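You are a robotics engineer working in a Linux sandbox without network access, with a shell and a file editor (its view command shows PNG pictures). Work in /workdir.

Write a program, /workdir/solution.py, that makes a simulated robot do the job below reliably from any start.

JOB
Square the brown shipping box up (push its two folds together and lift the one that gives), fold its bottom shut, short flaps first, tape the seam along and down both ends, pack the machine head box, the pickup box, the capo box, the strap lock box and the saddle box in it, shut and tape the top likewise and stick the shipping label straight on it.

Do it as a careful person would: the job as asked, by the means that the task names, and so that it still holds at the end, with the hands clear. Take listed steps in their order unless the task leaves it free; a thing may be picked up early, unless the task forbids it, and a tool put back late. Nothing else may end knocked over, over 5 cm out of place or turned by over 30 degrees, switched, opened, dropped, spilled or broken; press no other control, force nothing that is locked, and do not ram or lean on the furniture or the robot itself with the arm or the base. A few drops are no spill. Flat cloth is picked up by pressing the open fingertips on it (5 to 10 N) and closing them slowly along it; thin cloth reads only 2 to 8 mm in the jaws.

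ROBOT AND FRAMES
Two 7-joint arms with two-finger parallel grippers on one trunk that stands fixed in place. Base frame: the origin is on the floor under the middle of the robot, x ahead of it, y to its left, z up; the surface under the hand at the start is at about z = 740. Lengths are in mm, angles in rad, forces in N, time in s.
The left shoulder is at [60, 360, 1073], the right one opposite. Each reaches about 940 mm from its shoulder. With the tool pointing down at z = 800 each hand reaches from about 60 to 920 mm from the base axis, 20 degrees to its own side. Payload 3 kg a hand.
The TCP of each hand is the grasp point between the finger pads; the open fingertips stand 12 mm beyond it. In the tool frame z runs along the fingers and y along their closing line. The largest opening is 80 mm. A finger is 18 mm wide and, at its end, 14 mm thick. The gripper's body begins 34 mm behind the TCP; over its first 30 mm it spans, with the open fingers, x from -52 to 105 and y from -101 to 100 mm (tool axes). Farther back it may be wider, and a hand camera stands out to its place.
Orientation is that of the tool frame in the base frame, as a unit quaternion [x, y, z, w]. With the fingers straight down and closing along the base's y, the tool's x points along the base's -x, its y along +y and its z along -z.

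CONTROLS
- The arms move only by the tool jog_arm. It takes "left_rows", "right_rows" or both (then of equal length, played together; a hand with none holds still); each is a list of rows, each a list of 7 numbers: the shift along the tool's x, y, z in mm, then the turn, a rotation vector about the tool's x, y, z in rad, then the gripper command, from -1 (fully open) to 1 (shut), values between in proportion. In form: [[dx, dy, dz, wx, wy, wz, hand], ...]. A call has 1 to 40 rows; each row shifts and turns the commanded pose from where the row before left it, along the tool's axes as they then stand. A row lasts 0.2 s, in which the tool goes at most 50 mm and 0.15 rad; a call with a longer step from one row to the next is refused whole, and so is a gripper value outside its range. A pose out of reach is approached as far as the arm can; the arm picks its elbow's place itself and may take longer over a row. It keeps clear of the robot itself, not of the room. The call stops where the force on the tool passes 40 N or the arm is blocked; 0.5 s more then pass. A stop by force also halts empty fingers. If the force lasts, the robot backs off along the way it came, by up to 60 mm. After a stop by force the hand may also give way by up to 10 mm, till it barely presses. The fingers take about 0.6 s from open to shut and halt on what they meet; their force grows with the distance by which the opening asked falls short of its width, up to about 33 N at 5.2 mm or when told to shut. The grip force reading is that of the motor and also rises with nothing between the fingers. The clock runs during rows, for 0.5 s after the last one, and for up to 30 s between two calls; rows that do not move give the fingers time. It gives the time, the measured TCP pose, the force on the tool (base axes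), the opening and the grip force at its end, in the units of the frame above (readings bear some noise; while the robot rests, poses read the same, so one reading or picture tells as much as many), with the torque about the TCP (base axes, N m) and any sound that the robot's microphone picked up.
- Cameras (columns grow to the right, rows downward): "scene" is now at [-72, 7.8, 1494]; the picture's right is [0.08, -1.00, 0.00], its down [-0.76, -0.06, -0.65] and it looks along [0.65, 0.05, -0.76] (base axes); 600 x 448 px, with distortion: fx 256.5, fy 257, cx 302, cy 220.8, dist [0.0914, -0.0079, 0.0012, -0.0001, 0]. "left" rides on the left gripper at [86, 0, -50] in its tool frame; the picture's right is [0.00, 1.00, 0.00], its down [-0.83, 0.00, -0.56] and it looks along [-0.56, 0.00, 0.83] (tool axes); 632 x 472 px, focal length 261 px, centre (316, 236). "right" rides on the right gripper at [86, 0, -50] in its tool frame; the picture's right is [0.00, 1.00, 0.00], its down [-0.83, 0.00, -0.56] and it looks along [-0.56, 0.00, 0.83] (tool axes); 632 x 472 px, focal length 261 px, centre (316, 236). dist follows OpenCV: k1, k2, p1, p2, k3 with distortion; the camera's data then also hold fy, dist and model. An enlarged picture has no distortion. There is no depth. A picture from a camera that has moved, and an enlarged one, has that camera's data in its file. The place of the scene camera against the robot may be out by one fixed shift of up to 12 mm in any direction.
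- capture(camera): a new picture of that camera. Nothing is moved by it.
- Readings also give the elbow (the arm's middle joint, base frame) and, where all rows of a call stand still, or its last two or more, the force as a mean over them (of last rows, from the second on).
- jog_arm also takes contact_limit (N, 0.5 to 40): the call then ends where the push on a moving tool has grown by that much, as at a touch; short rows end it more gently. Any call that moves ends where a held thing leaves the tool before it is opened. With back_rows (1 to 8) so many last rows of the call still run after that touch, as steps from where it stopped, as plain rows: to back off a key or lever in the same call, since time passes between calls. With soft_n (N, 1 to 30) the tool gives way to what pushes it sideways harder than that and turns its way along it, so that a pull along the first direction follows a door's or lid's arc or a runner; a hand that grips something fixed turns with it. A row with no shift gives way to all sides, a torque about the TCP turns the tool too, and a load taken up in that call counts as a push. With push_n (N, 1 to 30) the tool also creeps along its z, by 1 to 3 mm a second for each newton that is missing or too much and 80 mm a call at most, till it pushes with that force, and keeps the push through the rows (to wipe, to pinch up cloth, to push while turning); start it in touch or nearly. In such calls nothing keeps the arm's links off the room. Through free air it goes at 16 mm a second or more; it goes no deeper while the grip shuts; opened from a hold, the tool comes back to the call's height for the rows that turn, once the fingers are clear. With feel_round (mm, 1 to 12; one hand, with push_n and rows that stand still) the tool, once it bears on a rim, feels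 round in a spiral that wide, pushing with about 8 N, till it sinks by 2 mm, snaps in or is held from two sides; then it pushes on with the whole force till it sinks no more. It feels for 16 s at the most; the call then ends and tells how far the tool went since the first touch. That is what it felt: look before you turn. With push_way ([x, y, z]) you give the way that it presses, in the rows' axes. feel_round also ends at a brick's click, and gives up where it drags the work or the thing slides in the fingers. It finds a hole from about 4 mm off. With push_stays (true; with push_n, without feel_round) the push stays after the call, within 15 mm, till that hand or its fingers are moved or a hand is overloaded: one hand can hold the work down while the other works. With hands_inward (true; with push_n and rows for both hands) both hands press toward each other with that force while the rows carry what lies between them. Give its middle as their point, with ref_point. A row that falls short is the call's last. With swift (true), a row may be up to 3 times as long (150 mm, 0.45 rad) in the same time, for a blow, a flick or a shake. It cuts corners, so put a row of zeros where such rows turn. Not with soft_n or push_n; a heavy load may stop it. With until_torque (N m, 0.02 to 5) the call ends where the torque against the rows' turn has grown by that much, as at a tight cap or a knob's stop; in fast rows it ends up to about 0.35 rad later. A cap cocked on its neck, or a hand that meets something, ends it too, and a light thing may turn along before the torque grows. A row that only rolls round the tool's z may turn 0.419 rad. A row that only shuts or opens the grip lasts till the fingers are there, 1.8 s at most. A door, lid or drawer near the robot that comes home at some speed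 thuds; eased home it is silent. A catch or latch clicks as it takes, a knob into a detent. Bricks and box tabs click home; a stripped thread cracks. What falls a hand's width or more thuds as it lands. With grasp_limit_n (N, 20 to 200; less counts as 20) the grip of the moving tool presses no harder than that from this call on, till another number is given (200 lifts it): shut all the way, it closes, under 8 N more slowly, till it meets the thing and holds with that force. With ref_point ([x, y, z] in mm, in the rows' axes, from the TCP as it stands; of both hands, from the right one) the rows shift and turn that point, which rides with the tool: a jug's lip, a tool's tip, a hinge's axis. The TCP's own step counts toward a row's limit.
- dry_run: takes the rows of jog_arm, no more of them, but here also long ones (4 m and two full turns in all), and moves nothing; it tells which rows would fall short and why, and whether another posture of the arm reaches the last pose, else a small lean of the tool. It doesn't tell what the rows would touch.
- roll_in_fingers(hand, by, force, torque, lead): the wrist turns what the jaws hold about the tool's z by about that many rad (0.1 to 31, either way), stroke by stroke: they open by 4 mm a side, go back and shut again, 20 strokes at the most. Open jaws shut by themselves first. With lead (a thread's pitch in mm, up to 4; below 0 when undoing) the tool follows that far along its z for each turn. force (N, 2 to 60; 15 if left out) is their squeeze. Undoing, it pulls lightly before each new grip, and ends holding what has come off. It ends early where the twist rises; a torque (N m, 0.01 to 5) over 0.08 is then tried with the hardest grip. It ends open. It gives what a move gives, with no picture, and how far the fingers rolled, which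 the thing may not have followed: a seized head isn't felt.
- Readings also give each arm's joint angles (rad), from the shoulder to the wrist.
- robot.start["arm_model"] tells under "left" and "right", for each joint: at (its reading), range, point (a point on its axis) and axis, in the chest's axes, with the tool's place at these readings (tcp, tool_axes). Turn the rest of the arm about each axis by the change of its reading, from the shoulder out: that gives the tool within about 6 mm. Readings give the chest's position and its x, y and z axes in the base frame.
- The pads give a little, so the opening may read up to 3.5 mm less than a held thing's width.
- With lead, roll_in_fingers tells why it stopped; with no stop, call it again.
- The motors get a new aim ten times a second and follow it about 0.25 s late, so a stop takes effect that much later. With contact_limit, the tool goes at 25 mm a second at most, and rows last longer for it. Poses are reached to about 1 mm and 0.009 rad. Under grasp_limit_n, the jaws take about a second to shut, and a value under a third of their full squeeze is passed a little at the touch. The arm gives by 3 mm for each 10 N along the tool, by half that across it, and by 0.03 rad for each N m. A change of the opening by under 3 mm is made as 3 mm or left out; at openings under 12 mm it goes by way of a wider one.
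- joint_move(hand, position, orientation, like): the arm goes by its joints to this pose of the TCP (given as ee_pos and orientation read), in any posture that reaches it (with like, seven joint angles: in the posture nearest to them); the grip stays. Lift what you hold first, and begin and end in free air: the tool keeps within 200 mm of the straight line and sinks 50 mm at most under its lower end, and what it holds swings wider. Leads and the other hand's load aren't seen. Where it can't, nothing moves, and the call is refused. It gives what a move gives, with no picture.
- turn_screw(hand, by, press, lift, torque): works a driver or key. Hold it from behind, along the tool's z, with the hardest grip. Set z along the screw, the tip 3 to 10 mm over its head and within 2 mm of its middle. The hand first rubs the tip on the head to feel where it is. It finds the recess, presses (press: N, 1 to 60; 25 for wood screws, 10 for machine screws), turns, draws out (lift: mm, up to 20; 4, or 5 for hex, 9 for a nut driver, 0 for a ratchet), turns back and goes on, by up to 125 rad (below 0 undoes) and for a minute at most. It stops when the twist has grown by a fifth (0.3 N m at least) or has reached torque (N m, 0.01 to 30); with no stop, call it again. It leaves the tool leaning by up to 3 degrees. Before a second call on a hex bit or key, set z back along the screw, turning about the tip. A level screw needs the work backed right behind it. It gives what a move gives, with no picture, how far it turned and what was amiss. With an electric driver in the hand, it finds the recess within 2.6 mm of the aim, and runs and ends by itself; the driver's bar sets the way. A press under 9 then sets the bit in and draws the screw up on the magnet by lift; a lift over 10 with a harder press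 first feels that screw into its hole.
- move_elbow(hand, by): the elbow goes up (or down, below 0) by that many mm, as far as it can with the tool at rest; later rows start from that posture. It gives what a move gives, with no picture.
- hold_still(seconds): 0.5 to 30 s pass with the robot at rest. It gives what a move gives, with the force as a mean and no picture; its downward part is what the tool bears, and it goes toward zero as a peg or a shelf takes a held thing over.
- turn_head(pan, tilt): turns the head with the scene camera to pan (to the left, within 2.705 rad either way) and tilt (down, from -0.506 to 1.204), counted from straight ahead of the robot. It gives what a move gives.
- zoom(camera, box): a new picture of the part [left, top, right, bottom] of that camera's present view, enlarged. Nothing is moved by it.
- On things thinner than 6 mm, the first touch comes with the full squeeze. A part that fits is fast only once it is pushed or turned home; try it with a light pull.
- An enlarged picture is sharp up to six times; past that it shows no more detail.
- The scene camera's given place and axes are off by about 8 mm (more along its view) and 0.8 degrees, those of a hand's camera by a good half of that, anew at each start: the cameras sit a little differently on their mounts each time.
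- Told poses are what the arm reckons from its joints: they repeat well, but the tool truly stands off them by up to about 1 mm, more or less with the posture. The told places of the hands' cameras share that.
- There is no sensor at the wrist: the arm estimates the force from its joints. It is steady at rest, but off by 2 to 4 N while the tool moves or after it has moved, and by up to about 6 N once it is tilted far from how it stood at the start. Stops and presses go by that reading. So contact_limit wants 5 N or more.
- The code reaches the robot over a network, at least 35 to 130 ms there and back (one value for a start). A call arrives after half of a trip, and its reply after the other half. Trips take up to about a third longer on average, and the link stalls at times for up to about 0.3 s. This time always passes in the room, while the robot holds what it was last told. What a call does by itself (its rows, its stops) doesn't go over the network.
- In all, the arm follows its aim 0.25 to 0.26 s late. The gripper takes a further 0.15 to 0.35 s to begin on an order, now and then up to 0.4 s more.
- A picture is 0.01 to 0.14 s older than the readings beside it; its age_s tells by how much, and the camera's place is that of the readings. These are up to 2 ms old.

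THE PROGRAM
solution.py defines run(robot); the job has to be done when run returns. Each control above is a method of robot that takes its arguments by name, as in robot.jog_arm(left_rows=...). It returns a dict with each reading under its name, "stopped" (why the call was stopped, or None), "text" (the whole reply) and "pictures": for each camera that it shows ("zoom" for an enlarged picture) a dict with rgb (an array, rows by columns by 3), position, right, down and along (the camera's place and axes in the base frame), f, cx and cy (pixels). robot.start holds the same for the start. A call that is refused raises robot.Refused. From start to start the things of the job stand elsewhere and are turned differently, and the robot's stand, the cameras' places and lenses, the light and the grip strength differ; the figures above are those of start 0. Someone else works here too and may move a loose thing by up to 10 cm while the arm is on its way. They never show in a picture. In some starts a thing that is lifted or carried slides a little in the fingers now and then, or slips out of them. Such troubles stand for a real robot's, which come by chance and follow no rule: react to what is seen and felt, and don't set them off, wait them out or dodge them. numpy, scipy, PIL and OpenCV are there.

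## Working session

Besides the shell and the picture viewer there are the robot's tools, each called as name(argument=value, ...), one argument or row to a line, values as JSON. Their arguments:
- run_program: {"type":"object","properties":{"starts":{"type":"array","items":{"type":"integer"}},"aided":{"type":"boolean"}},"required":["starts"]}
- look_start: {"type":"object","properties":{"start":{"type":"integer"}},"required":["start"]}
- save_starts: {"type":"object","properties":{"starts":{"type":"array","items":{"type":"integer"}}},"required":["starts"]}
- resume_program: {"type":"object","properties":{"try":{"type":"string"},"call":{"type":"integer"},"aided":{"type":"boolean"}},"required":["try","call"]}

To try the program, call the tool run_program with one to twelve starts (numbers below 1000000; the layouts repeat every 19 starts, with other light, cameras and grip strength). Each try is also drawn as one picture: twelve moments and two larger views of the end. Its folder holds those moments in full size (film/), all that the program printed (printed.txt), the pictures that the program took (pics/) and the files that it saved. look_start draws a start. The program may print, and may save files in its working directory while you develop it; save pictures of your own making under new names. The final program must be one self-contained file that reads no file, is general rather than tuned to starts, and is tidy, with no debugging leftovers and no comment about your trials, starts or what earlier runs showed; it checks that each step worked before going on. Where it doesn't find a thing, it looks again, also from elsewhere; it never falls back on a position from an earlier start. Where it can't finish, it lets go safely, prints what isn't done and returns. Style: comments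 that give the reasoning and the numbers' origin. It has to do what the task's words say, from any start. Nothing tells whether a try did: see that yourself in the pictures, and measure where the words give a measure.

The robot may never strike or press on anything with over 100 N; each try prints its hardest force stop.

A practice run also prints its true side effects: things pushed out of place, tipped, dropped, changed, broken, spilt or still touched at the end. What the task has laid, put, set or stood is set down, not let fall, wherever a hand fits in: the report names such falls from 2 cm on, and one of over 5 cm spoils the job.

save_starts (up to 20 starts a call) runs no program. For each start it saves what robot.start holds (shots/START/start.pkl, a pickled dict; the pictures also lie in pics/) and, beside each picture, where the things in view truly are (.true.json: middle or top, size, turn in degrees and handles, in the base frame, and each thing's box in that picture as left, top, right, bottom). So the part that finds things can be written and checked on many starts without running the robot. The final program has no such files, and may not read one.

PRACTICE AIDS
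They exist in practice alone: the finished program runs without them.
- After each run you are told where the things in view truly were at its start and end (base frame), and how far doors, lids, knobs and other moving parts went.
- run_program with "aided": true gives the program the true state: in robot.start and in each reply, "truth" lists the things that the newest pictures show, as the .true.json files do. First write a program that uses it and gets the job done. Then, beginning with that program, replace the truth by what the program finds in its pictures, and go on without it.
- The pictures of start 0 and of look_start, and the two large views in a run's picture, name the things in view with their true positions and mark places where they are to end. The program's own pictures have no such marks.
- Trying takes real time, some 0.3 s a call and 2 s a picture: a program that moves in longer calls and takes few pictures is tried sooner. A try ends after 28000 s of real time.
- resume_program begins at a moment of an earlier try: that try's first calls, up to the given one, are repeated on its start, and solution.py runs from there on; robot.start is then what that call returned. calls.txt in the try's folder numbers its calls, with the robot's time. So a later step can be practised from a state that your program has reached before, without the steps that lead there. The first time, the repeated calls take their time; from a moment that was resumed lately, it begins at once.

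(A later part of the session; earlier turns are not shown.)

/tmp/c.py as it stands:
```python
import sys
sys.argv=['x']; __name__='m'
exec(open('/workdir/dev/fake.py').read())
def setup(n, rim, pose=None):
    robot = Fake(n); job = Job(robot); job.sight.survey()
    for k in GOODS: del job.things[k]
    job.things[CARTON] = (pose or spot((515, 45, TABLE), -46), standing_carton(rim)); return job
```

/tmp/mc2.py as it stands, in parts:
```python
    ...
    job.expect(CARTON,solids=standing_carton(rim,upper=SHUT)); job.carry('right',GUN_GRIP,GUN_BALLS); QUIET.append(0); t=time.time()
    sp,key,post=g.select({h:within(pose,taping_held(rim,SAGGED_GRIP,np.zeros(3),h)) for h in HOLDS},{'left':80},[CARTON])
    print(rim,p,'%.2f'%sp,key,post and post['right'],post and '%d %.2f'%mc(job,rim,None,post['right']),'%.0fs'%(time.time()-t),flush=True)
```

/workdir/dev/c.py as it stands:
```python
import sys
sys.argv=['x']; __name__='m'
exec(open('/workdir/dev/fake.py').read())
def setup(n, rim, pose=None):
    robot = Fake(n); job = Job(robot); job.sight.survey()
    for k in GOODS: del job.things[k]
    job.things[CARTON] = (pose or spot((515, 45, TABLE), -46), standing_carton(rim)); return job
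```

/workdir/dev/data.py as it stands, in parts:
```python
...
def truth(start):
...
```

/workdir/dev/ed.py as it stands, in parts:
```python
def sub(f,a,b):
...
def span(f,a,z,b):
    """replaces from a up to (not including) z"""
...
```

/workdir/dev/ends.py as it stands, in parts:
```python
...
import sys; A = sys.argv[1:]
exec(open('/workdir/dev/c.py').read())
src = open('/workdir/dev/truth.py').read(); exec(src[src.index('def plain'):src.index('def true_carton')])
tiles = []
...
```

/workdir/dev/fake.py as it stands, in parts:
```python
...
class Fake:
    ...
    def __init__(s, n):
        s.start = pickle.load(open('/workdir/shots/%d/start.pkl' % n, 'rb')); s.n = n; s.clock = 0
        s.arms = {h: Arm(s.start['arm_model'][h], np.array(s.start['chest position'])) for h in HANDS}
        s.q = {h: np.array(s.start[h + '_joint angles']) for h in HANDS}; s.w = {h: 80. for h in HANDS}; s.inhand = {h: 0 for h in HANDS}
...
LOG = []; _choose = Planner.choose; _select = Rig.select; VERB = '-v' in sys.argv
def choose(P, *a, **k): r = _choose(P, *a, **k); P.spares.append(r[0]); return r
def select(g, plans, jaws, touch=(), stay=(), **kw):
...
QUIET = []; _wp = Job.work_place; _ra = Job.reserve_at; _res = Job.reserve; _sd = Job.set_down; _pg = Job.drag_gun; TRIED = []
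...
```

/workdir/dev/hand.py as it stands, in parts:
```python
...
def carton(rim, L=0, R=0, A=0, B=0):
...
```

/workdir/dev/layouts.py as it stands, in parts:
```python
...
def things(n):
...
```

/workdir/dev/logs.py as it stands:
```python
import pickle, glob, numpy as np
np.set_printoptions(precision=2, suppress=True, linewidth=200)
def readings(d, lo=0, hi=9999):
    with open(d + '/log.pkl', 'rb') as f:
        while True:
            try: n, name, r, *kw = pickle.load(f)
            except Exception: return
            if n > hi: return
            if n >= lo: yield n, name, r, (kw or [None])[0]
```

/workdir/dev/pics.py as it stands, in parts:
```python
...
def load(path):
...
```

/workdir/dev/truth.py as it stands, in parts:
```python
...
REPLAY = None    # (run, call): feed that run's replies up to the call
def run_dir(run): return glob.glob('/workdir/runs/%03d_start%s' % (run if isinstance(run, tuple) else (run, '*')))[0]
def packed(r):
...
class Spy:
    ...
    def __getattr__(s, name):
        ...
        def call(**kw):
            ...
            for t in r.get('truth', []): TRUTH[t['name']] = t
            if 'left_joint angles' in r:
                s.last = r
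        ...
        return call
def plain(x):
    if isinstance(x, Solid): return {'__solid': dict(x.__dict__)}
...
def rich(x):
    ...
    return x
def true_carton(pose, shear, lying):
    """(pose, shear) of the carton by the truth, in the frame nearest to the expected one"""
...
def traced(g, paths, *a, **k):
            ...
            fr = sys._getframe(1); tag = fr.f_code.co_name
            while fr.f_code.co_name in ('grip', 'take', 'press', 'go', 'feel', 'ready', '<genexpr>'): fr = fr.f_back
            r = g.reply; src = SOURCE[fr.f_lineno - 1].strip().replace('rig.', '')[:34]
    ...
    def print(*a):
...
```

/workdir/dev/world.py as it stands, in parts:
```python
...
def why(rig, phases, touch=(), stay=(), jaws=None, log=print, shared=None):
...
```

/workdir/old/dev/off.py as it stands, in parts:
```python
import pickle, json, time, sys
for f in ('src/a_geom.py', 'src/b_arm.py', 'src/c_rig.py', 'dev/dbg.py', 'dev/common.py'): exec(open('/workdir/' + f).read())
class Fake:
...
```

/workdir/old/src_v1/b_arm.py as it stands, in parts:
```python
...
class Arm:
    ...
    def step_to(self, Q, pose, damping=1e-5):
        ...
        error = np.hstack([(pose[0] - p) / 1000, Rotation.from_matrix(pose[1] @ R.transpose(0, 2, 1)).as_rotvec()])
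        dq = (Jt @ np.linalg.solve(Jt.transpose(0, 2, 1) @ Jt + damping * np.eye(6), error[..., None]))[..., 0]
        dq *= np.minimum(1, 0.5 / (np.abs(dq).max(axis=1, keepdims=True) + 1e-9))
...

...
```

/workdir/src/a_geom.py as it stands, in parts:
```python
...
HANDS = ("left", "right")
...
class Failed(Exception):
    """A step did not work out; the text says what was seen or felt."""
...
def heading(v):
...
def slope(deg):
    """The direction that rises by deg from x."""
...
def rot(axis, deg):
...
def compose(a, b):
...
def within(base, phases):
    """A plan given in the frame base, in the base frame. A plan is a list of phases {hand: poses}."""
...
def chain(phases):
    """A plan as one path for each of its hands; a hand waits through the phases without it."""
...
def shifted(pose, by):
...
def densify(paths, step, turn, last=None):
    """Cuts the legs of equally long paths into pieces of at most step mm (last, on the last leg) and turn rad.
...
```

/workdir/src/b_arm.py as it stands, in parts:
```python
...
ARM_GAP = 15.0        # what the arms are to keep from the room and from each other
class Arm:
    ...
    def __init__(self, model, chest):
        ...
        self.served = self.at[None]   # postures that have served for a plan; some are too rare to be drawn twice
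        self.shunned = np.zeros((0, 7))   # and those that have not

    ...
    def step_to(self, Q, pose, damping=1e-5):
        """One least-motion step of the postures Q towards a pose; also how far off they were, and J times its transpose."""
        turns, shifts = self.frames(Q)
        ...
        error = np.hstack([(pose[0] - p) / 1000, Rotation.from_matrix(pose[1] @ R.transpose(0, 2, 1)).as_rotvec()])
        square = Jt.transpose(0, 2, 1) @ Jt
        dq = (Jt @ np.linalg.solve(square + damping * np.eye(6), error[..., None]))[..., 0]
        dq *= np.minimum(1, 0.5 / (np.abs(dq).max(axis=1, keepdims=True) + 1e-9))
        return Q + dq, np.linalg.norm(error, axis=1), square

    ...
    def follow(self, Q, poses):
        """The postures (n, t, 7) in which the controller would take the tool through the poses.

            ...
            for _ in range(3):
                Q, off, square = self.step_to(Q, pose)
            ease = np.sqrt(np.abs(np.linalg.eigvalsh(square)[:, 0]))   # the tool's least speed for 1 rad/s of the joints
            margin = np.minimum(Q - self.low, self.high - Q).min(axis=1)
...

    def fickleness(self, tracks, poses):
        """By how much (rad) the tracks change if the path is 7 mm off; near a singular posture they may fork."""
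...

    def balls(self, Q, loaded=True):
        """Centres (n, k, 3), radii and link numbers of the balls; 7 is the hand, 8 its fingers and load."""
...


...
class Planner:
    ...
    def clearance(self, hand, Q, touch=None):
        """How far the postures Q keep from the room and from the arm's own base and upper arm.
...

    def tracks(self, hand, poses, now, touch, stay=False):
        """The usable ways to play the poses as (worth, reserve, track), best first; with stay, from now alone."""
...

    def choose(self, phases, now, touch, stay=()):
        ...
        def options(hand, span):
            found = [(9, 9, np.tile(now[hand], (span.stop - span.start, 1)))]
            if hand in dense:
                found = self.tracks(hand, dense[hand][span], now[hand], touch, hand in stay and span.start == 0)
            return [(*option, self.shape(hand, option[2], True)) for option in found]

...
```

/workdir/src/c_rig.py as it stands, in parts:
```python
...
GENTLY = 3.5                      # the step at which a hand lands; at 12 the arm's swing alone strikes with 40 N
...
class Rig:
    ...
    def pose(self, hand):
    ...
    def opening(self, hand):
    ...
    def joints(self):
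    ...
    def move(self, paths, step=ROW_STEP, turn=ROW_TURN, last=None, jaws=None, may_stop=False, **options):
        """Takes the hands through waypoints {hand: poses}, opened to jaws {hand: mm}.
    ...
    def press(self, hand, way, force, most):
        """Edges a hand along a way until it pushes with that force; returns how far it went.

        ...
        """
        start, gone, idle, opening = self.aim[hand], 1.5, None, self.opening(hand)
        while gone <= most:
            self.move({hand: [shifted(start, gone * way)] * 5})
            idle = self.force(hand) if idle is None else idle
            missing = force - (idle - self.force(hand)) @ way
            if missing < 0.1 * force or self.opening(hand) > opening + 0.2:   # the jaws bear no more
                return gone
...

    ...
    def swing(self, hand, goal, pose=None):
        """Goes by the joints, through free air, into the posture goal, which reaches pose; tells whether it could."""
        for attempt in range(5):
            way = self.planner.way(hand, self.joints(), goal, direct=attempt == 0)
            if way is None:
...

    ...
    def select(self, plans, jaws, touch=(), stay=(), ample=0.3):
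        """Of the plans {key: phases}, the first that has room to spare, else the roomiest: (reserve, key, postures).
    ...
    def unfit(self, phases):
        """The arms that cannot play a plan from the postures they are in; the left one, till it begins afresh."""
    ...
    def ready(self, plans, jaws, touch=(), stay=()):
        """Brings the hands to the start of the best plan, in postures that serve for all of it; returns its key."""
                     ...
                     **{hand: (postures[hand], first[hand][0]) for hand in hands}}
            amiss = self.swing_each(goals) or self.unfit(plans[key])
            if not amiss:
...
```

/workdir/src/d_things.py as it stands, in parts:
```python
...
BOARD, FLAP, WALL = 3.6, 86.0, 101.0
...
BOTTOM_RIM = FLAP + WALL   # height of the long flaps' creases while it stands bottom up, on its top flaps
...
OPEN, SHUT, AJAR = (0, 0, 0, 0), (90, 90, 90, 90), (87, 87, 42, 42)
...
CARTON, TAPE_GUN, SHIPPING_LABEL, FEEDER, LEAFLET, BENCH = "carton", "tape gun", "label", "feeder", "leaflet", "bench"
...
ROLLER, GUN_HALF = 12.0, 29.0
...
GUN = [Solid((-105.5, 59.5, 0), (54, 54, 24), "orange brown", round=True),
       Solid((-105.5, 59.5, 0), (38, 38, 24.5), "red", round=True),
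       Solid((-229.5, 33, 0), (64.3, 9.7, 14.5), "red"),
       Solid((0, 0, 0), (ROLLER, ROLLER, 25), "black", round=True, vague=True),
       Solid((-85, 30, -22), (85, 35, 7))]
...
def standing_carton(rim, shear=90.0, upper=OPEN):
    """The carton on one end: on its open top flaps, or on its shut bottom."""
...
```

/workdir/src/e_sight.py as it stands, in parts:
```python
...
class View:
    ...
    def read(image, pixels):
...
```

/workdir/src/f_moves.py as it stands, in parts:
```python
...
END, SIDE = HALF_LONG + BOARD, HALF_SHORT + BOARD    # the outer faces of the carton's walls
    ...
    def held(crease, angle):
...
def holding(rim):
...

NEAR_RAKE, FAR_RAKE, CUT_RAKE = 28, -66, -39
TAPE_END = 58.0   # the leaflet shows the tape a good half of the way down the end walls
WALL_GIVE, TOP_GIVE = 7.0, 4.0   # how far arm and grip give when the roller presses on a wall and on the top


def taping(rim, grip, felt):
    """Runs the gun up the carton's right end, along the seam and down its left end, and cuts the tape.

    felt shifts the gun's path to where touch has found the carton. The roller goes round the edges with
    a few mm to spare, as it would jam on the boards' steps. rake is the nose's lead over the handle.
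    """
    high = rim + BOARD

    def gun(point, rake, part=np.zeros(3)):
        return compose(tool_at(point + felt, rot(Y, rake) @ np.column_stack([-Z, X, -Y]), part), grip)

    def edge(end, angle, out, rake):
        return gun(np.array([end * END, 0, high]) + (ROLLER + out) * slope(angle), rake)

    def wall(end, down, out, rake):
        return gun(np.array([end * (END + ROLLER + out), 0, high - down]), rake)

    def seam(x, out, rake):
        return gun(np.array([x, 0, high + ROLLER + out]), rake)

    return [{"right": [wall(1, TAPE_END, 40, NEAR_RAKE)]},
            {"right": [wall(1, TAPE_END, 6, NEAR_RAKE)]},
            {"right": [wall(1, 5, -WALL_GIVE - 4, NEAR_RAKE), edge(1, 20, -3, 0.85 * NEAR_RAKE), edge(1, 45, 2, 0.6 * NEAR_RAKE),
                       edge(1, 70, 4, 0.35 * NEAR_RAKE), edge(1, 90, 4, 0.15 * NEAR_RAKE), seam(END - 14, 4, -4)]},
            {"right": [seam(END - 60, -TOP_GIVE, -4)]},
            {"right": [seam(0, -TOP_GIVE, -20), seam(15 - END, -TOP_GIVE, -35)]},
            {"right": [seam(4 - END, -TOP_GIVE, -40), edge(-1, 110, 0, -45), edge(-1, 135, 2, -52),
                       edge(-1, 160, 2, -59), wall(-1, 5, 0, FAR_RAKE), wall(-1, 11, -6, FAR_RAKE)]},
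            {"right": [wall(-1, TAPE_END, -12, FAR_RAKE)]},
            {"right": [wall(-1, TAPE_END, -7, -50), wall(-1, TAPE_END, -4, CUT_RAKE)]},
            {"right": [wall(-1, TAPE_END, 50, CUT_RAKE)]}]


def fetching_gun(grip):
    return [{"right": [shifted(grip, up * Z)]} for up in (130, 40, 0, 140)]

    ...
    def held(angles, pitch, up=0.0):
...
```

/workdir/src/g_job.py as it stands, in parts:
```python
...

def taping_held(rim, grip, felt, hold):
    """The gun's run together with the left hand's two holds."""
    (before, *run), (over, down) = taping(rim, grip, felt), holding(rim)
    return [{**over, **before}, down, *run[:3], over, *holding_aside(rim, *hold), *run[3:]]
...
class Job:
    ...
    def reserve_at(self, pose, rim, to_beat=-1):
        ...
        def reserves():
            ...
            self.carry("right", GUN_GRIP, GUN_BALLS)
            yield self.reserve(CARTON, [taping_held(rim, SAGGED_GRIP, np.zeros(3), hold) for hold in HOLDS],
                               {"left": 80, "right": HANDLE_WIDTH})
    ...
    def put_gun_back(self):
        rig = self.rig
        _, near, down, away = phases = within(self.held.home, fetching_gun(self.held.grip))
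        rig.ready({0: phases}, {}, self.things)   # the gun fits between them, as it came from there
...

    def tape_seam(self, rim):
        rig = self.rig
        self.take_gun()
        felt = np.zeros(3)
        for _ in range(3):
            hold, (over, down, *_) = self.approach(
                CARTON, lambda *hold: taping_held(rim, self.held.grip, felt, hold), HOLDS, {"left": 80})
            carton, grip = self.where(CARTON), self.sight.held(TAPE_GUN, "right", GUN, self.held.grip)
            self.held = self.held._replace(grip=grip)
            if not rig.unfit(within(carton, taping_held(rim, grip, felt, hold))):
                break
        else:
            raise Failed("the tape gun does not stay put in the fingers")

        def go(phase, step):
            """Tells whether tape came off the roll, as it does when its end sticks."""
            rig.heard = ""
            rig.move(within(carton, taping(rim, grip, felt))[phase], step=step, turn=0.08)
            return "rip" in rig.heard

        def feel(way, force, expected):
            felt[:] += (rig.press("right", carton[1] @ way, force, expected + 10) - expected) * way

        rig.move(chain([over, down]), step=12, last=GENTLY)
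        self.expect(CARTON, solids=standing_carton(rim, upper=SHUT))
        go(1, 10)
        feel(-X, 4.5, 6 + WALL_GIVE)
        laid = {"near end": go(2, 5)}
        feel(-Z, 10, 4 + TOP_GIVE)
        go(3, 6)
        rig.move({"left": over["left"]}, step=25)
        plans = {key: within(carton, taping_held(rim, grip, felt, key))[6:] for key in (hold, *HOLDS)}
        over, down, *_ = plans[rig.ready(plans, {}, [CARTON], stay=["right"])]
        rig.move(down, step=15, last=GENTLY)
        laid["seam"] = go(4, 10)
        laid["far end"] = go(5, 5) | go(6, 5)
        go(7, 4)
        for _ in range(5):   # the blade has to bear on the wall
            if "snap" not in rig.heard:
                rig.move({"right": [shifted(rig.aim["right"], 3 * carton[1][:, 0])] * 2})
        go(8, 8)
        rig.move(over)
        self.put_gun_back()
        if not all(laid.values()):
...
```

View /tmp/m.png

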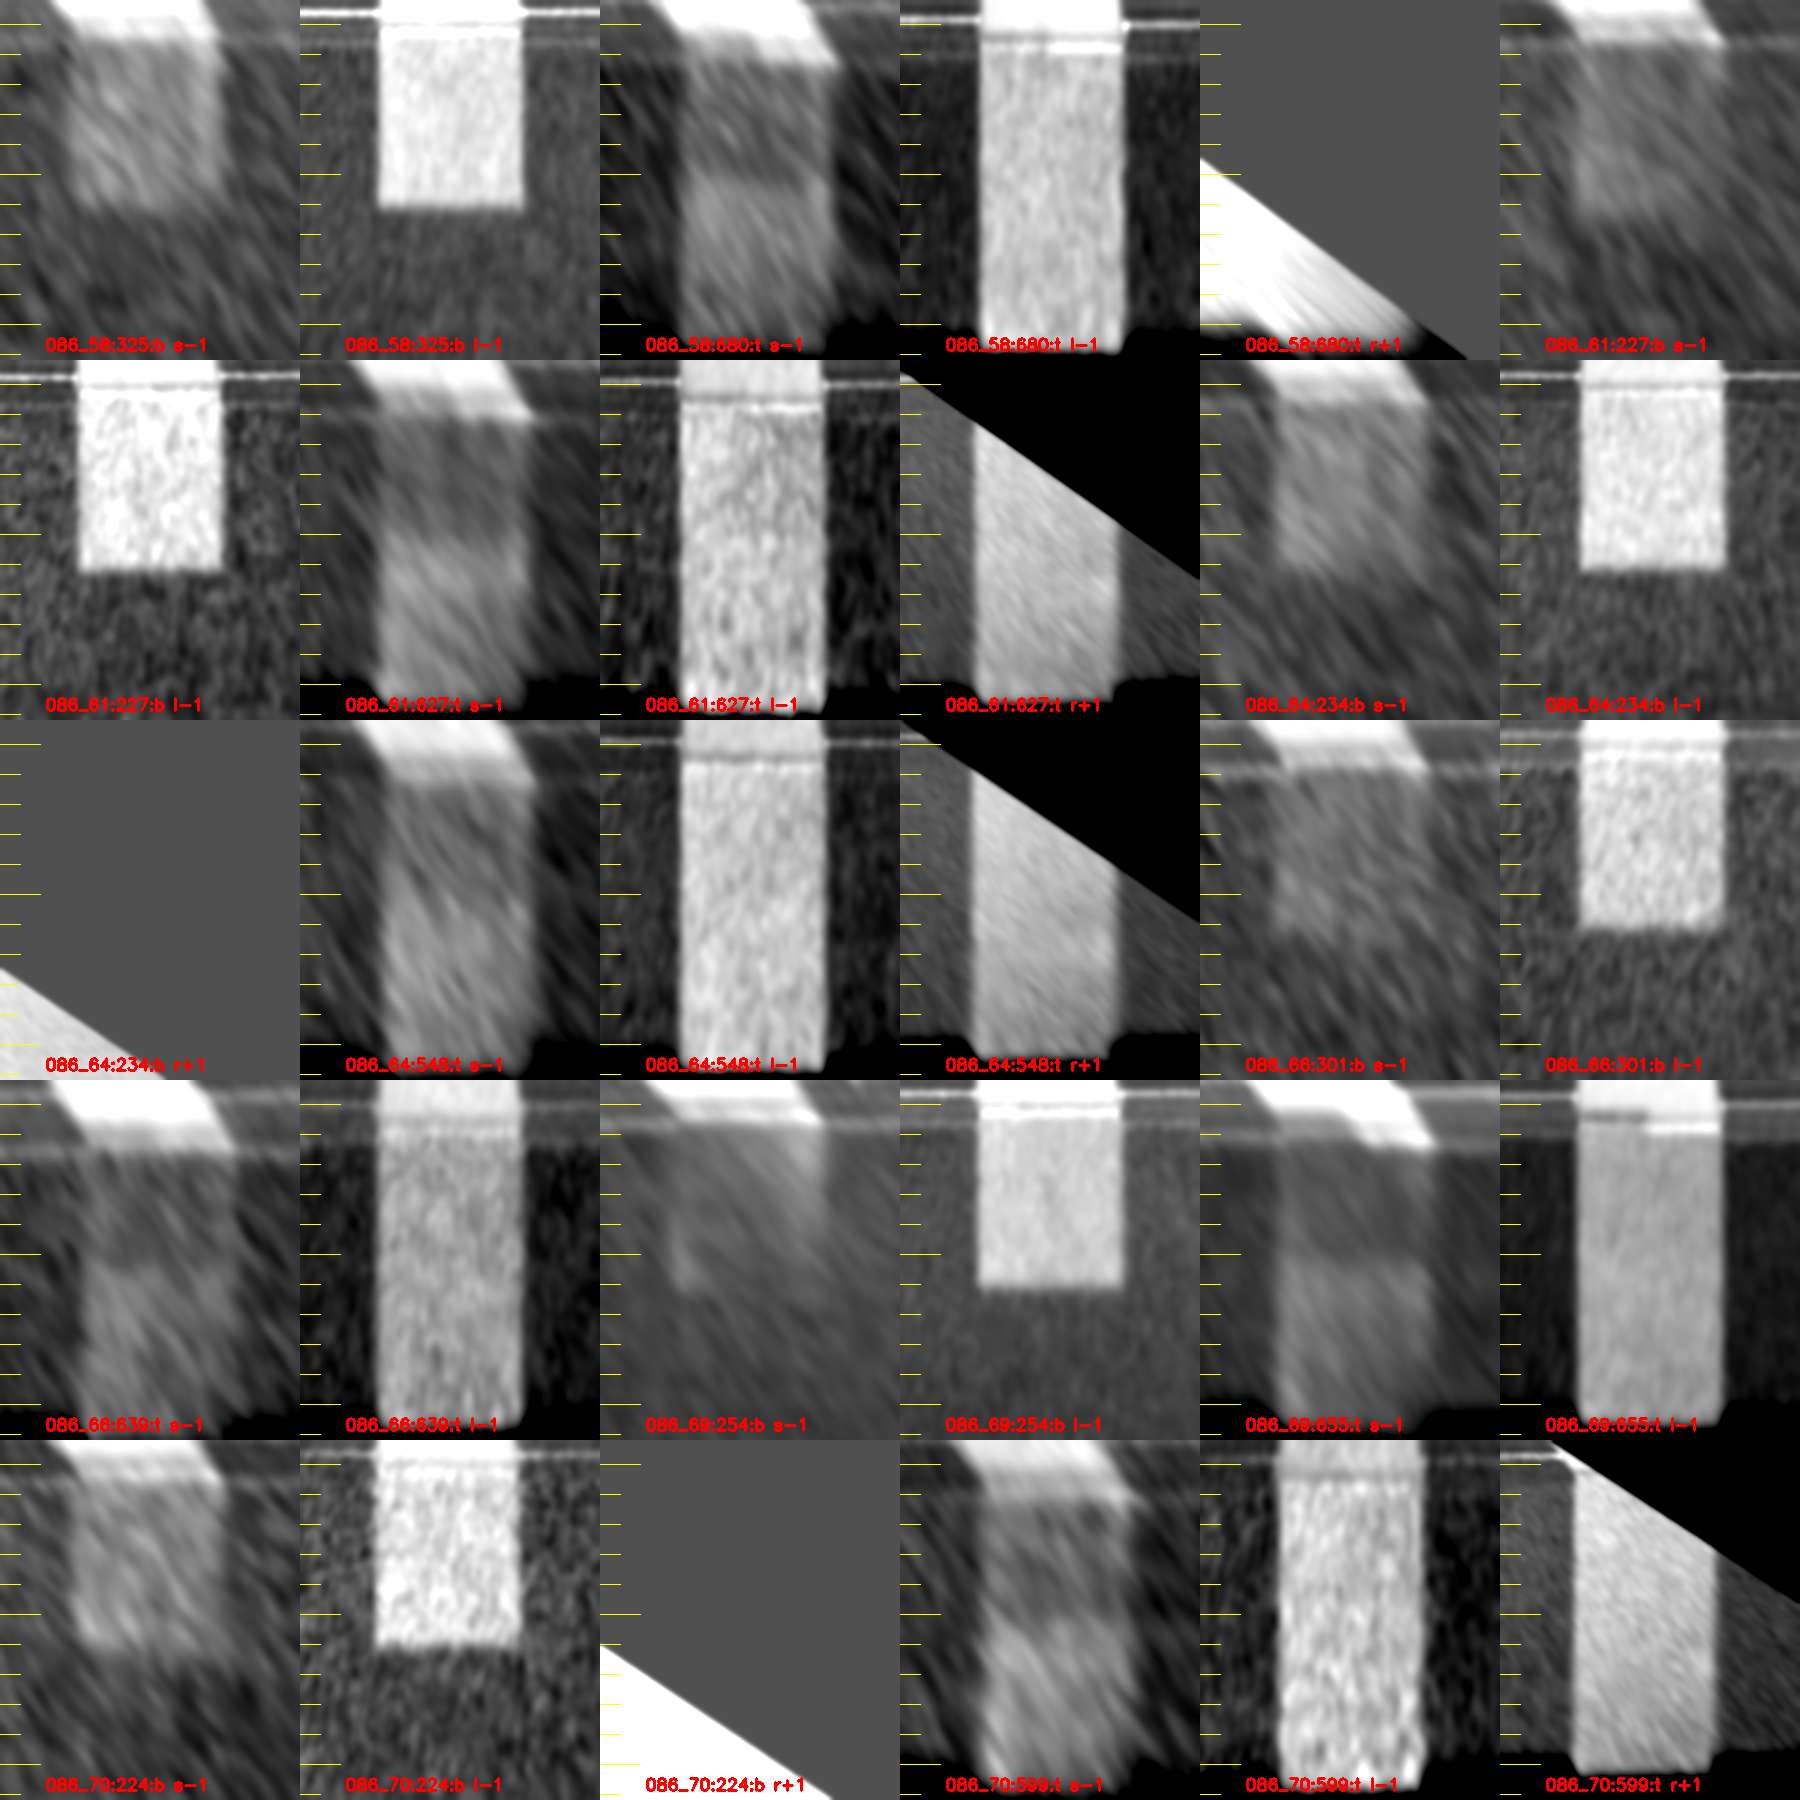

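```bash
cd /workdir && grep -n "def why" -A22 dev/world.py; cat > /tmp/d1.py <<'E'
import sys; run,call,first=sys.argv[1],int(sys.argv[2]),int(sys.argv[3])
exec(open('/workdir/dev/c.py').read()); exec(open('/workdir/dev/logs.py').read())
src=open('/workdir/dev/truth.py').read(); exec(src[src.index('def plain'):src.index('def true_carton')])
d='/workdir/runs/'+run; st=rich(pickle.load(open(d+'/step_06.pkl','rb')))
R={n:r for n,name,r,kw in readings(d,first,call) if 'left_joint angles' in r}
looks=[rich(pickle.load(open(f,'rb'))) for f in sorted(glob.glob(d+'/look_*.pkl')) if first-12<int(f[-8:-4])<=call]
robot=Fake(st['layout']); robot.start=dict(robot.start,**{k:v for k,v in st['start'].items() if k in('arm_model','chest position')}); job=Job(robot); g=job.rig
job.things.update(looks[-1]['things']); g.room.wall,g.room.front=st['wall'],st['front']; job.carry('right',GUN_GRIP,GUN_BALLS)
job.expect(CARTON,solids=standing_carton(BOTTOM_RIM,upper=SHUT)); carton=job.where(CARTON); print(carton[0],heading(carton[1][:,0]))
np.set_printoptions(precision=2)
ns=sorted(R); print(ns[0],R[ns[0]]['right_joint angles']); print(ns[-1],R[ns[-1]]['right_joint angles'],R[ns[-1]]['left_joint angles'])
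g.reply=R[call]; g.aim={h:g.pose(h) for h in HANDS}; QUIET.append(0)
grip=SAGGED_GRIP
for key in HOLDS[:2]:
    ph=within(carton,taping_held(BOTTOM_RIM,grip,np.zeros(3),key))[6:]
    print(key,g.select({0:ph},{},[CARTON],stay=['right'])[0])
    why(g,[{**ph[0],'right':[g.aim['right']]}]+ph[1:],[CARTON],['right'])
arm=g.planner.arms['right']; poses=densify({'right':[g.aim['right']]+chain(ph)['right']},30,0.12)[0]['right']
T,res=arm.follow(g.joints()['right'][None],poses)
for q,p in list(zip(T[0],poses))[::3]: print('  ',q,'%.3f'%np.sqrt(np.linalg.eigvalsh(arm.step_to(q[None],p)[2])[0,0]),'cl %.0f'%g.planner.clearance('right',q[None],[CARTON])[0])
E
grep -n "#22[0-9] move({\"left\|plan None" runs/086_start58/trace.txt runs/086_start68/trace.txt | cut -c1-100; python3 /tmp/d1.py 087_start65 229 210; python3 /tmp/d1.py 086_start58 229 210
```

```text
22:def why(rig, phases, touch=(), stay=(), jaws=None, log=print, shared=None):
23-    P = rig.planner; paths = chain(phases); now = {h: q if h in stay or h in paths else PARKED[h] for h, q in rig.joints().items()}
24-    for h in HANDS: P.arms[h].opening = (jaws or {}).get(h, rig.opening(h))
25-    ends = np.cumsum([len(next(iter(p.values()))) for p in phases]); ph = lambda leg: int(np.searchsorted(ends, leg))
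26-    dense, legs = densify({h: [p[0]] + list(p) for h, p in paths.items()}, 30, 0.12); best = {}
27-    for h in paths:
28-        arm = P.arms[h]; Q = now[h][None] if h in stay else arm.postures(dense[h][0], now[h], P.rng)
29-        if not len(Q): log('     %s first pose unreachable %s' % (h, dense[h][0][0])); continue
30-        T, res = arm.follow(Q, dense[h]); cl = np.array([P.clearance(h, t, touch).min() for t in T])
31-        i = int(np.argmax(np.minimum(res, cl / ARM_GAP - 1))); t = T[i]; c, r, link = arm.balls(t); k = int(np.argmin(P.clearance(h, t, touch)))
32-        bonus = 15. * (link >= 7); parts = {}
33-        def note(n, gp, ok): gp = np.where(ok, gp + bonus, 999); parts[n] = (gp.min(), link[gp.argmin()])
34-        note('bench', c[k, :, 2] - TABLE - r, (link >= 2) & (link < 8)); note('wall', (c[k] - rig.room.wall[0]) @ rig.room.wall[1] - r, link >= 2)
35-        for n, (pose, solids) in rig.room.things.items(): note(n, np.min([s.gaps(local(pose, c[k])) for s in solids], axis=0) - r, (link >= 2) & ((link < 5) | (n not in touch)))
36-        n = min(parts, key=parts.get); m = np.minimum(t - arm.low, arm.high - t); j = np.unravel_index(m.argmin(), m.shape)
37-        log('     %s res %.1f (j%d %.2f ph%d) clear %.0f ph%d [%s %.0f link%d] q0 %s' % (h[0], res[i], j[1] + 1, m.min(), ph(legs[j[0]]), cl[i], ph(legs[k]), n, *parts[n], np.round(t[0], 1)))
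38-        joins = next(k for k, p in enumerate(phases) if h in p); t = t.copy(); t[[ph(l) < joins for l in legs]] = now[h]; best[h] = t
39-    m = ball_gap(*[x for h in HANDS for x in P.shape(h, best.get(h, np.tile(now[h], (len(legs), 1))), True)]); m[[ph(l) >= (shared or 99) for l in legs]] = 999; k = int(m.argmin())
40-    B = [P.arms[h].balls(best.get(h, np.tile(now[h], (len(legs), 1)))[k:k + 1]) for h in HANDS]; D = np.linalg.norm(B[0][0][0][:, None] - B[1][0][0], axis=2) - B[0][1][:, None] - B[1][1]; a, b = np.unravel_index(D.argmin(), D.shape)
41-    log('     mutual %.0f ph%d links %d %d at %s' % (m.min(), ph(legs[k]), B[0][2][a], B[1][2][b], B[0][0][0][a].round()))
42-    if os.environ.get('DRAW'): draw(rig, {h: best.get(h, np.tile(now[h], (len(legs), 1)))[k] for h in HANDS})
43-def draw(rig, q, out='/tmp/m.png'):
44-    S = 0.5; tiles = []
runs/086_start58/trace.txt:131:   388 #229 move({"left": over["left"]}, step= l F[-0.8 -1.1  0. ] d[
runs/086_start58/trace.txt:132:   plan None -9.0
runs/086_start68/trace.txt:240:   plan None -9.0
runs/086_start68/trace.txt:246:   plan None -9.0Traceback (most recent call last):
  File "/tmp/d1.py", line 4, in <module>
    d='/workdir/runs/'+run; st=rich(pickle.load(open(d+'/step_06.pkl','rb')))
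      ~~~~~~~~~~~~~~~~^~~~
TypeError: can only concatenate str (not "function") to str
Traceback (most recent call last):
  File "/tmp/d1.py", line 4, in <module>
    d='/workdir/runs/'+run; st=rich(pickle.load(open(d+'/step_06.pkl','rb')))
      ~~~~~~~~~~~~~~~~^~~~
TypeError: can only concatenate str (not "function") to str
```

```bash
cd /workdir && sed -i 's/run,call,first=/RUN,call,first=/; s#/workdir/runs/.+run;#/workdir/runs/'"'"'+RUN;#' /tmp/d1.py && sed -i "s#d='/workdir/runs/'+run#d='/workdir/runs/'+RUN#" /tmp/d1.py; python3 /tmp/d1.py 087_start65 229 210; python3 /tmp/d1.py 086_start58 229 210; sed -n 225,250p runs/086_start68/trace.txt | cut -c1-150
```

```text
[516.69  43.72 740.  ] -45.8428467070977
211 [2.405, -1.045, -2.126, 1.604, -2.323, -0.398, 1.689]
229 [2.152, -0.665, -1.559, 2.14, -2.32, 0.208, 1.592] [0.005, -0.321, 0.627, 2.615, 0.799, 0.363, -0.834]
(0, 40) -0.3492409050536063
     l res 3.0 (j2 0.56 ph4) clear 193 ph3 [strap lock box 154 link7] q0 [-1.9 -1.1  1.6  1.7  1.4  2.1 -2.7]
     r res -0.3 (j7 0.21 ph5) clear 44 ph4 [bench 118 link8] q0 [ 2.2 -0.7 -1.6  2.1 -2.3  0.2  1.6]
     mutual -93 ph3 links 2 4 at [ 206.   70. 1138.]
(-40, 40) -0.3492409050536063
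     l res 3.0 (j2 0.74 ph2) clear 204 ph1 [carton 181 link4] q0 [ 1.3  0.9 -1.5  1.8  1.2  2.  -2.7]
     r res -0.3 (j7 0.21 ph5) clear 44 ph4 [bench 118 link8] q0 [ 2.2 -0.7 -1.6  2.1 -2.3  0.2  1.6]
     mutual -95 ph2 links 2 5 at [ 187.   77. 1189.]
   [ 2.16 -0.62 -1.51  2.18 -2.33  0.28  1.6 ] 0.133 cl 247
   [ 2.19 -0.44 -1.38  2.25 -2.26  0.45  1.59] 0.096 cl 244
   [ 2.19 -0.44 -1.38  2.25 -2.26  0.45  1.59] 0.096 cl 244
   [ 2.3  -0.28 -1.34  2.25 -2.15  0.57  1.58] 0.071 cl 257
   [ 2.5   0.02 -1.44  2.2  -1.96  0.54  1.58] 0.026 cl 127
   [ 2.46  0.39 -1.35  2.13 -1.73  0.49  1.47] 0.104 cl 64
   [ 2.41  0.54 -1.24  2.09 -1.63  0.55  1.37] 0.139 cl 69
   [ 2.38  0.65 -1.18  2.07 -1.62  0.58  1.35] 0.156 cl 62
   [ 2.33  0.69 -1.15  2.08 -1.69  0.53  1.55] 0.161 cl 55
   [ 2.33  0.52 -1.24  2.13 -1.86  0.41  1.78] 0.133 cl 84
   [ 2.34  0.51 -1.22  2.09 -1.72  0.4   1.74] 0.138 cl 76
[494.68  68.57 740.  ] -43.21938451690038
213 [-0.672, 0.986, 0.969, 1.621, -2.194, -0.422, 1.613]
229 [-0.946, 0.646, 1.592, 2.129, -2.299, 0.194, 1.592] [-0.555, -0.84, 1.114, 2.644, 1.351, 0.822, -1.119]
(0, 40) -9
     l res 3.0 (j2 0.58 ph2) clear 189 ph5 [carton 162 link4] q0 [-1.8 -1.1  1.6  1.8  1.4  2.1 -2.7]
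     r res -1.5 (j7 0.23 ph5) clear 40 ph4 [bench 118 link8] q0 [-0.9  0.6  1.6  2.1 -2.3  0.2  1.6]
     mutual -101 ph3 links 2 4 at [ 189.   64. 1148.]
(-40, 40) -9
     l res 3.1 (j2 0.75 ph2) clear 190 ph1 [carton 182 link4] q0 [ 1.4  0.9 -1.5  1.9  1.2  2.  -2.8]
     r res -1.5 (j7 0.23 ph5) clear 40 ph4 [bench 118 link8] q0 [-0.9  0.6  1.6  2.1 -2.3  0.2  1.6]
     mutual -99 ph2 links 2 5 at [ 171.   73. 1197.]
   [-0.94  0.6   1.64  2.17 -2.31  0.27  1.61] 0.129 cl 250
   [-0.9   0.42  1.76  2.24 -2.25  0.45  1.6 ] 0.093 cl 245
   [-0.9   0.42  1.76  2.24 -2.25  0.45  1.6 ] 0.093 cl 245
   [-0.78  0.26  1.8   2.25 -2.14  0.56  1.59] 0.067 cl 260
   [-0.59 -0.09  1.69  2.18 -1.93  0.5   1.61] 0.032 cl 112
   [-0.67 -0.37  1.84  2.12 -1.72  0.52  1.46] 0.106 cl 57
   [-0.7  -0.52  1.94  2.07 -1.63  0.57  1.35] 0.140 cl 64
   [-0.74 -0.63  1.99  2.06 -1.62  0.6   1.34] 0.156 cl 52
   [-0.79 -0.67  2.02  2.07 -1.69  0.55  1.53] 0.162 cl 54
   [-0.78 -0.5   1.93  2.12 -1.85  0.43  1.76] 0.135 cl 77
   [-0.77 -0.5   1.96  2.08 -1.71  0.42  1.72] 0.139 cl 70
   plan (0, 40) 0.4
   627 #385 move(down, step=15, last=GENTLY)   l F[-3.7  2.2 18.1] d[ 0.6 -0.3  8. ] w80.1 | r F[ 0.   1.6 13.3] d[ 0.1 -0.7  4.4] w22.1
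   NOTE #386 jog_arm ['heard: rip, rip, rip, rip']
   634 #386 laid["seam"] = go(4, 10)           l F[-1.3  1.1 18.3] d[0.9 0.  8. ] w80.1 | r F[-0.7 -0.2  6. ] d[-0.9 -0.5  1.8] w22.1
   641 #387 laid["far end"] = go(5, 5) | go(6, l F[-1.1  1.5 17.8] d[1.1 0.1 8.1] w80.1 | r F[-0.4  2.1  0.5] d[-1.   0.6  1.1] w22.1
   NOTE #388 jog_arm ['heard: rip']
   643 #388 laid["far end"] = go(5, 5) | go(6, l F[-1.2  1.1 18.1] d[1.2 0.1 8. ] w80.1 | r F[-3.2  3.6  0.9] d[-1.9  1.5  1.3] w22.6
   648 #389 go(7, 4)                           l F[-1.   1.4 17.8] d[1.2 0.1 8. ] w80.1 | r F[-0.7  0.4 -0.5] d[-0.4  0.3  1.3] w22.6
   649 #390 move({"right": [shifted(aim["right l F[-1.1  1.5 17.9] d[1.2 0.1 8. ] w80.1 | r F[-1.2  2.8 -1.9] d[-0.8  0.3  0.8] w22.6
   650 #391 move({"right": [shifted(aim["right l F[-0.8  1.5 17.9] d[1.2 0.1 8. ] w80.1 | r F[-1.4  2.3  0.6] d[-1.7  0.7  1.6] w22.6
   651 #392 move({"right": [shifted(aim["right l F[-0.4  1.  17.7] d[1.2 0.1 8. ] w80.1 | r F[-5.   6.1  5. ] d[-3.7  1.7  2. ] w22.6
   652 #393 move({"right": [shifted(aim["right l F[ 0.1  0.8 17.3] d[1.3 0.1 8. ] w80.1 | r F[-6.3  6.1  4.6] d[-5.   3.2  2.9] w22.9
   653 #394 move({"right": [shifted(aim["right l F[ 0.8  0.1 17.2] d[ 1.5 -0.1  8. ] w80.1 | r F[-7.4  7.8  6.8] d[-5.3  3.   4. ] w23.4
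   656 #395 go(8, 8)                           l F[ 0.   0.7 17.7] d[ 1.5 -0.1  8. ] w80.1 | r F[ 0.3  0.8 -1.7] d[-1.2  0.1  1.2] w23.1
   657 #396 move(over)                         l F[ 0.3  0.3 -0.2] d[0.1 0.7 0.7] w80.1
   plan None -9.0
Could not tape its bottom: no posture of the arms serves for the move.
   plan 0 -0.2
   NOTE #399 joint_move ['heard: snap']
   posture off by 0.19
   posture off by 0.15
   plan None -9.0
FAILED step 6
      peek #403 end BOX [456.0, -17.0, 877.0] y-46.0 t90 bbf:90.3 fbf:90.2 lbf:90 lw:89.6
```

```bash
cd /workdir && PYTHONPATH=dev python3 - <<'E'
from ed import *
B='src/b_arm.py'; C='src/c_rig.py'; F='src/f_moves.py'; G='src/g_job.py'
sub(B,'''also how far off they were, and J times its transpose."""''','''also how far off they were, and the Jacobians, transposed."""''')
sub(B,'''        square = Jt.transpose(0, 2, 1) @ Jt
        dq = (Jt @ np.linalg.solve(square + damping * np.eye(6), error[..., None]))[..., 0]''','''        dq = (Jt @ np.linalg.solve(Jt.transpose(0, 2, 1) @ Jt + damping * np.eye(6), error[..., None]))[..., 0]''')
sub(B,"np.linalg.norm(error, axis=1), square","np.linalg.norm(error, axis=1), Jt")
sub(B,'''                Q, off, square = self.step_to(Q, pose)
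            ease = np.sqrt(np.abs(np.linalg.eigvalsh(square)[:, 0]))   # the tool's least speed for 1 rad/s of the joints''','''                Q, off, Jt = self.step_to(Q, pose)
            # The tool's least speed for 1 rad/s of the joints.
            ease = np.sqrt(np.abs(np.linalg.eigvalsh(Jt.transpose(0, 2, 1) @ Jt)[:, 0]))''')
span(B,"    def fickleness","    def balls",'''    def steadiness(self, tracks, poses):
        """The tracks' reserve against a path that is 7 mm off, and an elbow that begins a little elsewhere.

        Near a singular posture they may fork, or run into it.
        """
        offs = np.repeat(7 * np.vstack([np.eye(3), -np.eye(3), np.zeros((2, 3))]), len(tracks), axis=0)
        elbow = 0.15 * np.linalg.svd(self.step_to(tracks[:, 0], poses[0])[2])[0][..., -1]
        others, reserve = self.follow(np.vstack([tracks[:, 0] + way * elbow for way in (0, 0, 0, 0, 0, 0, 1, -1)]),
                                      [(p + offs, R) for p, R in poses])
        fork = np.abs(others.reshape(8, *tracks.shape) - tracks)[:6].max(axis=(0, 2, 3))
        return np.minimum(2 - fork / 0.2, np.maximum(reserve.reshape(8, -1)[6:].min(axis=0) + 0.3, -0.2))

''')
span(B,"    def tracks(self","    def choose",'''    def tracks(self, hand, poses, now, touch):
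        """The usable ways to play the poses as (worth, reserve, track), best first."""
        arm = self.arms[hand]
        Q = arm.postures(poses[0], now, self.rng)
        tracks, reserve = arm.follow(Q, poses) if len(Q) else (Q, np.zeros(0))
        tracks, reserve = tracks[reserve > -0.5], reserve[reserve > -0.5]
        if not len(tracks):
            return []
        room = self.clearance(hand, tracks.reshape(-1, 7), touch).reshape(len(tracks), -1).min(axis=1)
        reserve = np.minimum(np.minimum(reserve, room / ARM_GAP - 1), 1.5)
        way = 0.08 * np.abs(tracks[:, 0] - now).sum(axis=1)
        tracks, reserve, way = (values[np.argsort(way - reserve)[:40]] for values in (tracks, reserve, way))
        reserve = np.minimum(reserve, arm.steadiness(tracks, poses))
        return [(reserve[i] - way[i], reserve[i], tracks[i]) for i in np.argsort(way - reserve) if reserve[i] > -0.5]

''')
sub(B,'''            found = [(9, 9, np.tile(now[hand], (span.stop - span.start, 1)))]
            if hand in dense:
                found = self.tracks(hand, dense[hand][span], now[hand], touch, hand in stay and span.start == 0)''','''            if hand not in dense:
                found = [(9, 9, np.tile(now[hand], (span.stop - span.start, 1)))]
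            elif hand in stay:   # it has no choice
                found = [(9, 9, self.arms[hand].follow(now[hand][None], dense[hand][span])[0][0])]
            else:
                found = self.tracks(hand, dense[hand][span], now[hand], touch)''')
sub(B,"# and those that have not","# and those that have just let one down")
sub(C,'''        for attempt in range(5):
            _, key, postures = self.select''','''        for arm in self.planner.arms.values():
            arm.shunned = np.zeros((0, 7))
        for attempt in range(5):
            _, key, postures = self.select''')
sub(C,"or self.unfit(plans[key])","or [hand for hand in self.unfit(plans[key]) if hand not in stay]")
sub(C,"start, gone, idle, opening = self.aim[hand], 1.5, None, self.opening(hand)","start, gone, idle = self.aim[hand], 1.5, None")
sub(C,"[shifted(start, gone * way)] * 5","[shifted(start, gone * way)] * 2")
sub(C," or self.opening(hand) > opening + 0.2:   # the jaws bear no more",":")
span(F,"NEAR_RAKE, FAR_RAKE","def fetching_gun",'''NEAR_RAKE, FAR_RAKE, CUT_RAKE = 28, -66, -39
# The leaflet shows the tape half of the way down the end walls. The roller sinks by up to 8 more as the jaws give.
TAPE_END = 46.0
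# The tape sticks from about 3.5 N on. These overlaps make 7 N on a wall, or as much as the jaws bear, and 10 N on the top.
WALL_GIVE, TOP_GIVE = 11.0, 4.0


def taping(rim, grip):
    """Runs the gun up the carton's right end, along the seam and down its left end, and cuts the tape.

    The roller goes round the edges with a few mm to spare, as it would jam on the boards' steps.
    rake is the nose's lead over the handle.
    """
    high = rim + BOARD

    def gun(point, rake):
        return compose((np.array(point), rot(Y, rake) @ np.column_stack([-Z, X, -Y])), grip)

    def edge(end, angle, out, rake):
        return gun([end * END, 0, high] + (ROLLER + out) * slope(angle), rake)

    def wall(end, down, out, rake):
        return gun([end * (END + ROLLER + out), 0, high - down], rake)

    def seam(x, out, rake):
        return gun([x, 0, high + ROLLER + out], rake)

    return [{"right": [wall(1, TAPE_END, 40, NEAR_RAKE)]},
            {"right": [wall(1, TAPE_END, 6, NEAR_RAKE), wall(1, TAPE_END, -WALL_GIVE, NEAR_RAKE)]},
            {"right": [wall(1, 5, -WALL_GIVE, NEAR_RAKE), edge(1, 20, -3, 23), edge(1, 45, 2, 16), edge(1, 70, 4, 10),
                       edge(1, 90, 4, 5), seam(END - 14, 4, -4)]},
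            {"right": [seam(END - 60, -TOP_GIVE, -4)]},
            {"right": [seam(0, -TOP_GIVE, -20), seam(15 - END, -TOP_GIVE, -35)]},
            {"right": [seam(4 - END, -TOP_GIVE, -40), edge(-1, 110, 0, -45), edge(-1, 135, 2, -52),
                       edge(-1, 160, 2, -59), wall(-1, 5, 0, FAR_RAKE), wall(-1, 11, -6, FAR_RAKE)]},
            {"right": [wall(-1, TAPE_END + 4, -WALL_GIVE, FAR_RAKE)]},
            {"right": [wall(-1, TAPE_END, -7, -50), wall(-1, TAPE_END, -4, CUT_RAKE)]},
            {"right": [wall(-1, TAPE_END, 50, CUT_RAKE)]}]


''')
sub(G,"def taping_held(rim, grip, felt, hold):","def taping_held(rim, grip, hold):")
sub(G,"taping(rim, grip, felt), holding(rim)","taping(rim, grip), holding(rim)")
sub(G,"SAGGED_GRIP, np.zeros(3), hold","SAGGED_GRIP, hold")
sub(G,"within(self.held.home, fetching_gun(self.held.grip))","within(self.held.home, fetching_gun(GUN_GRIP))")
span(G,"    def tape_seam","        rig.move(over)\n",'''    def tape_seam(self, rim):
        rig = self.rig
        self.take_gun()
        for _ in range(3):
            hold, (over, down, *_) = self.approach(
                CARTON, lambda *hold: taping_held(rim, self.held.grip, hold), HOLDS, {"left": 80})
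            carton, grip = self.where(CARTON), self.sight.held(TAPE_GUN, "right", GUN, self.held.grip)
            self.held = self.held._replace(grip=grip)
            if not rig.unfit(within(carton, taping_held(rim, grip, hold))):
                break
        else:
            raise Failed("the tape gun does not stay put in the fingers")

        def go(phase, step):
            """Tells whether tape came off the roll, as it does when its end sticks."""
            rig.heard = ""
            rig.move(within(carton, taping(rim, grip))[phase], step=step, turn=0.08)
            return "rip" in rig.heard

        def push_till(sound, way):
            for _ in range(5):
                if sound not in rig.heard:
                    rig.move({"right": [shifted(rig.aim["right"], 3 * carton[1] @ way)] * 2})
            return sound in rig.heard

        rig.move(chain([over, down]), step=12, last=GENTLY)
        self.expect(CARTON, solids=standing_carton(rim, upper=SHUT))
        go(1, 6)
        if not push_till("rip", -X):
            raise Failed("the tape's end does not stick")
        go(2, 5)
        carton = shifted(carton, (4 + TOP_GIVE - rig.press("right", -Z, 10, 20)) * Z)   # the top as it is felt
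        go(3, 6)
        rig.move({"left": over["left"]}, step=25)
        plans = {key: within(carton, taping_held(rim, grip, key))[6:] for key in (hold, *HOLDS)}
        over, down, *_ = plans[rig.ready(plans, {}, [CARTON], stay=["right"])]
        rig.move(down, step=15, last=GENTLY)
        laid = {"seam": go(4, 10), "far end": go(5, 5) | go(6, 5)}
        go(7, 4)
        push_till("snap", X)   # the blade has to bear on the wall
        go(8, 8)
''')
E
grep -n "felt\|np.zeros(3)" src/g_job.py src/f_moves.py; grep -n "fickle" -r src dev/*.py; sed -i 's/SAGGED_GRIP,np.zeros(3),h/SAGGED_GRIP,h/; s/taping(rim,gr,felt)/taping(rim,gr)/' /tmp/mc.py /tmp/mc2.py; sed -i "s/'go', 'feel'/'go', 'push_till'/" dev/truth.py; (timeout 500 python3 dev/fake.py 8,11 > /tmp/f1.txt 2>&1 &); timeout 500 python3 /tmp/mc2.py 28; cat /tmp/f1.txt
```

```text
src/g_job.py:379:        carton = shifted(carton, (4 + TOP_GIVE - rig.press("right", -Z, 10, 20)) * Z)   # the top as it is felt
RAKE 28.0
187.0 (450, -15) -0.20 (0, 40) [ 1.91 -1.61 -1.64  2.16 -1.19  0.37  0.04] 0 0.07 9s
187.0 (470, 45) 0.06 (40, 40) [-0.75  1.    1.06  1.62 -2.44 -0.45  1.81] 0 0.11 10s
187.0 (515, 45) 0.22 (0, 40) [-0.72  0.98  1.    1.59 -2.31 -0.43  1.74] 0 0.11 9s
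187.0 (515, -20) -0.20 (0, 40) [-1.2   1.61  1.5   2.05 -1.29  0.34  0.15] 0 0.09 10s
187.0 (560, 45) 0.36 (-40, 40) [-1.03  1.49  1.42  1.92 -1.51  0.2   0.49] 0 0.06 5s
187.0 (515, 110) -9.00 None None None 9s
187.0 (580, 0) 0.47 (40, 40) [-1.11  1.5   1.43  1.93 -1.4   0.22  0.36] 0 0.06 6s
187.0 (450, 100) -0.20 (0, 40) [-0.93  1.42  1.4   2.03 -1.39  0.15  0.39] 0 0.06 10s
104.6 (450, -15) -9.00 None None None 2s
104.6 (470, 45) 0.62 (0, 40) [-0.75  1.19  1.04  1.64 -2.41 -0.38  1.6 ] 0 0.06 4s
104.6 (515, 45) 0.62 (0, 40) [-0.74  1.18  0.98  1.63 -2.21 -0.36  1.44] 0 0.09 3s
104.6 (515, -20) -0.20 (40, 40) [-0.84  1.22  1.06  1.53 -2.61 -0.44  1.79] 0 0.06 7s
104.6 (560, 45) 0.61 (0, 40) [-0.74  1.18  0.95  1.63 -2.01 -0.32  1.28] 0 0.07 3s
104.6 (515, 110) 0.15 (-40, 40) [-0.7   1.25  1.05  1.71 -1.9  -0.21  1.09] 0 0.09 10s
104.6 (580, 0) 0.62 (0, 40) [-0.79  1.2   0.98  1.51 -2.33 -0.37  1.6 ] 0 0.05 3s
104.6 (450, 100) 0.57 (0, 40) [-0.65  1.16  0.97  1.73 -2.03 -0.34  1.25] 0 0.08 3s
```

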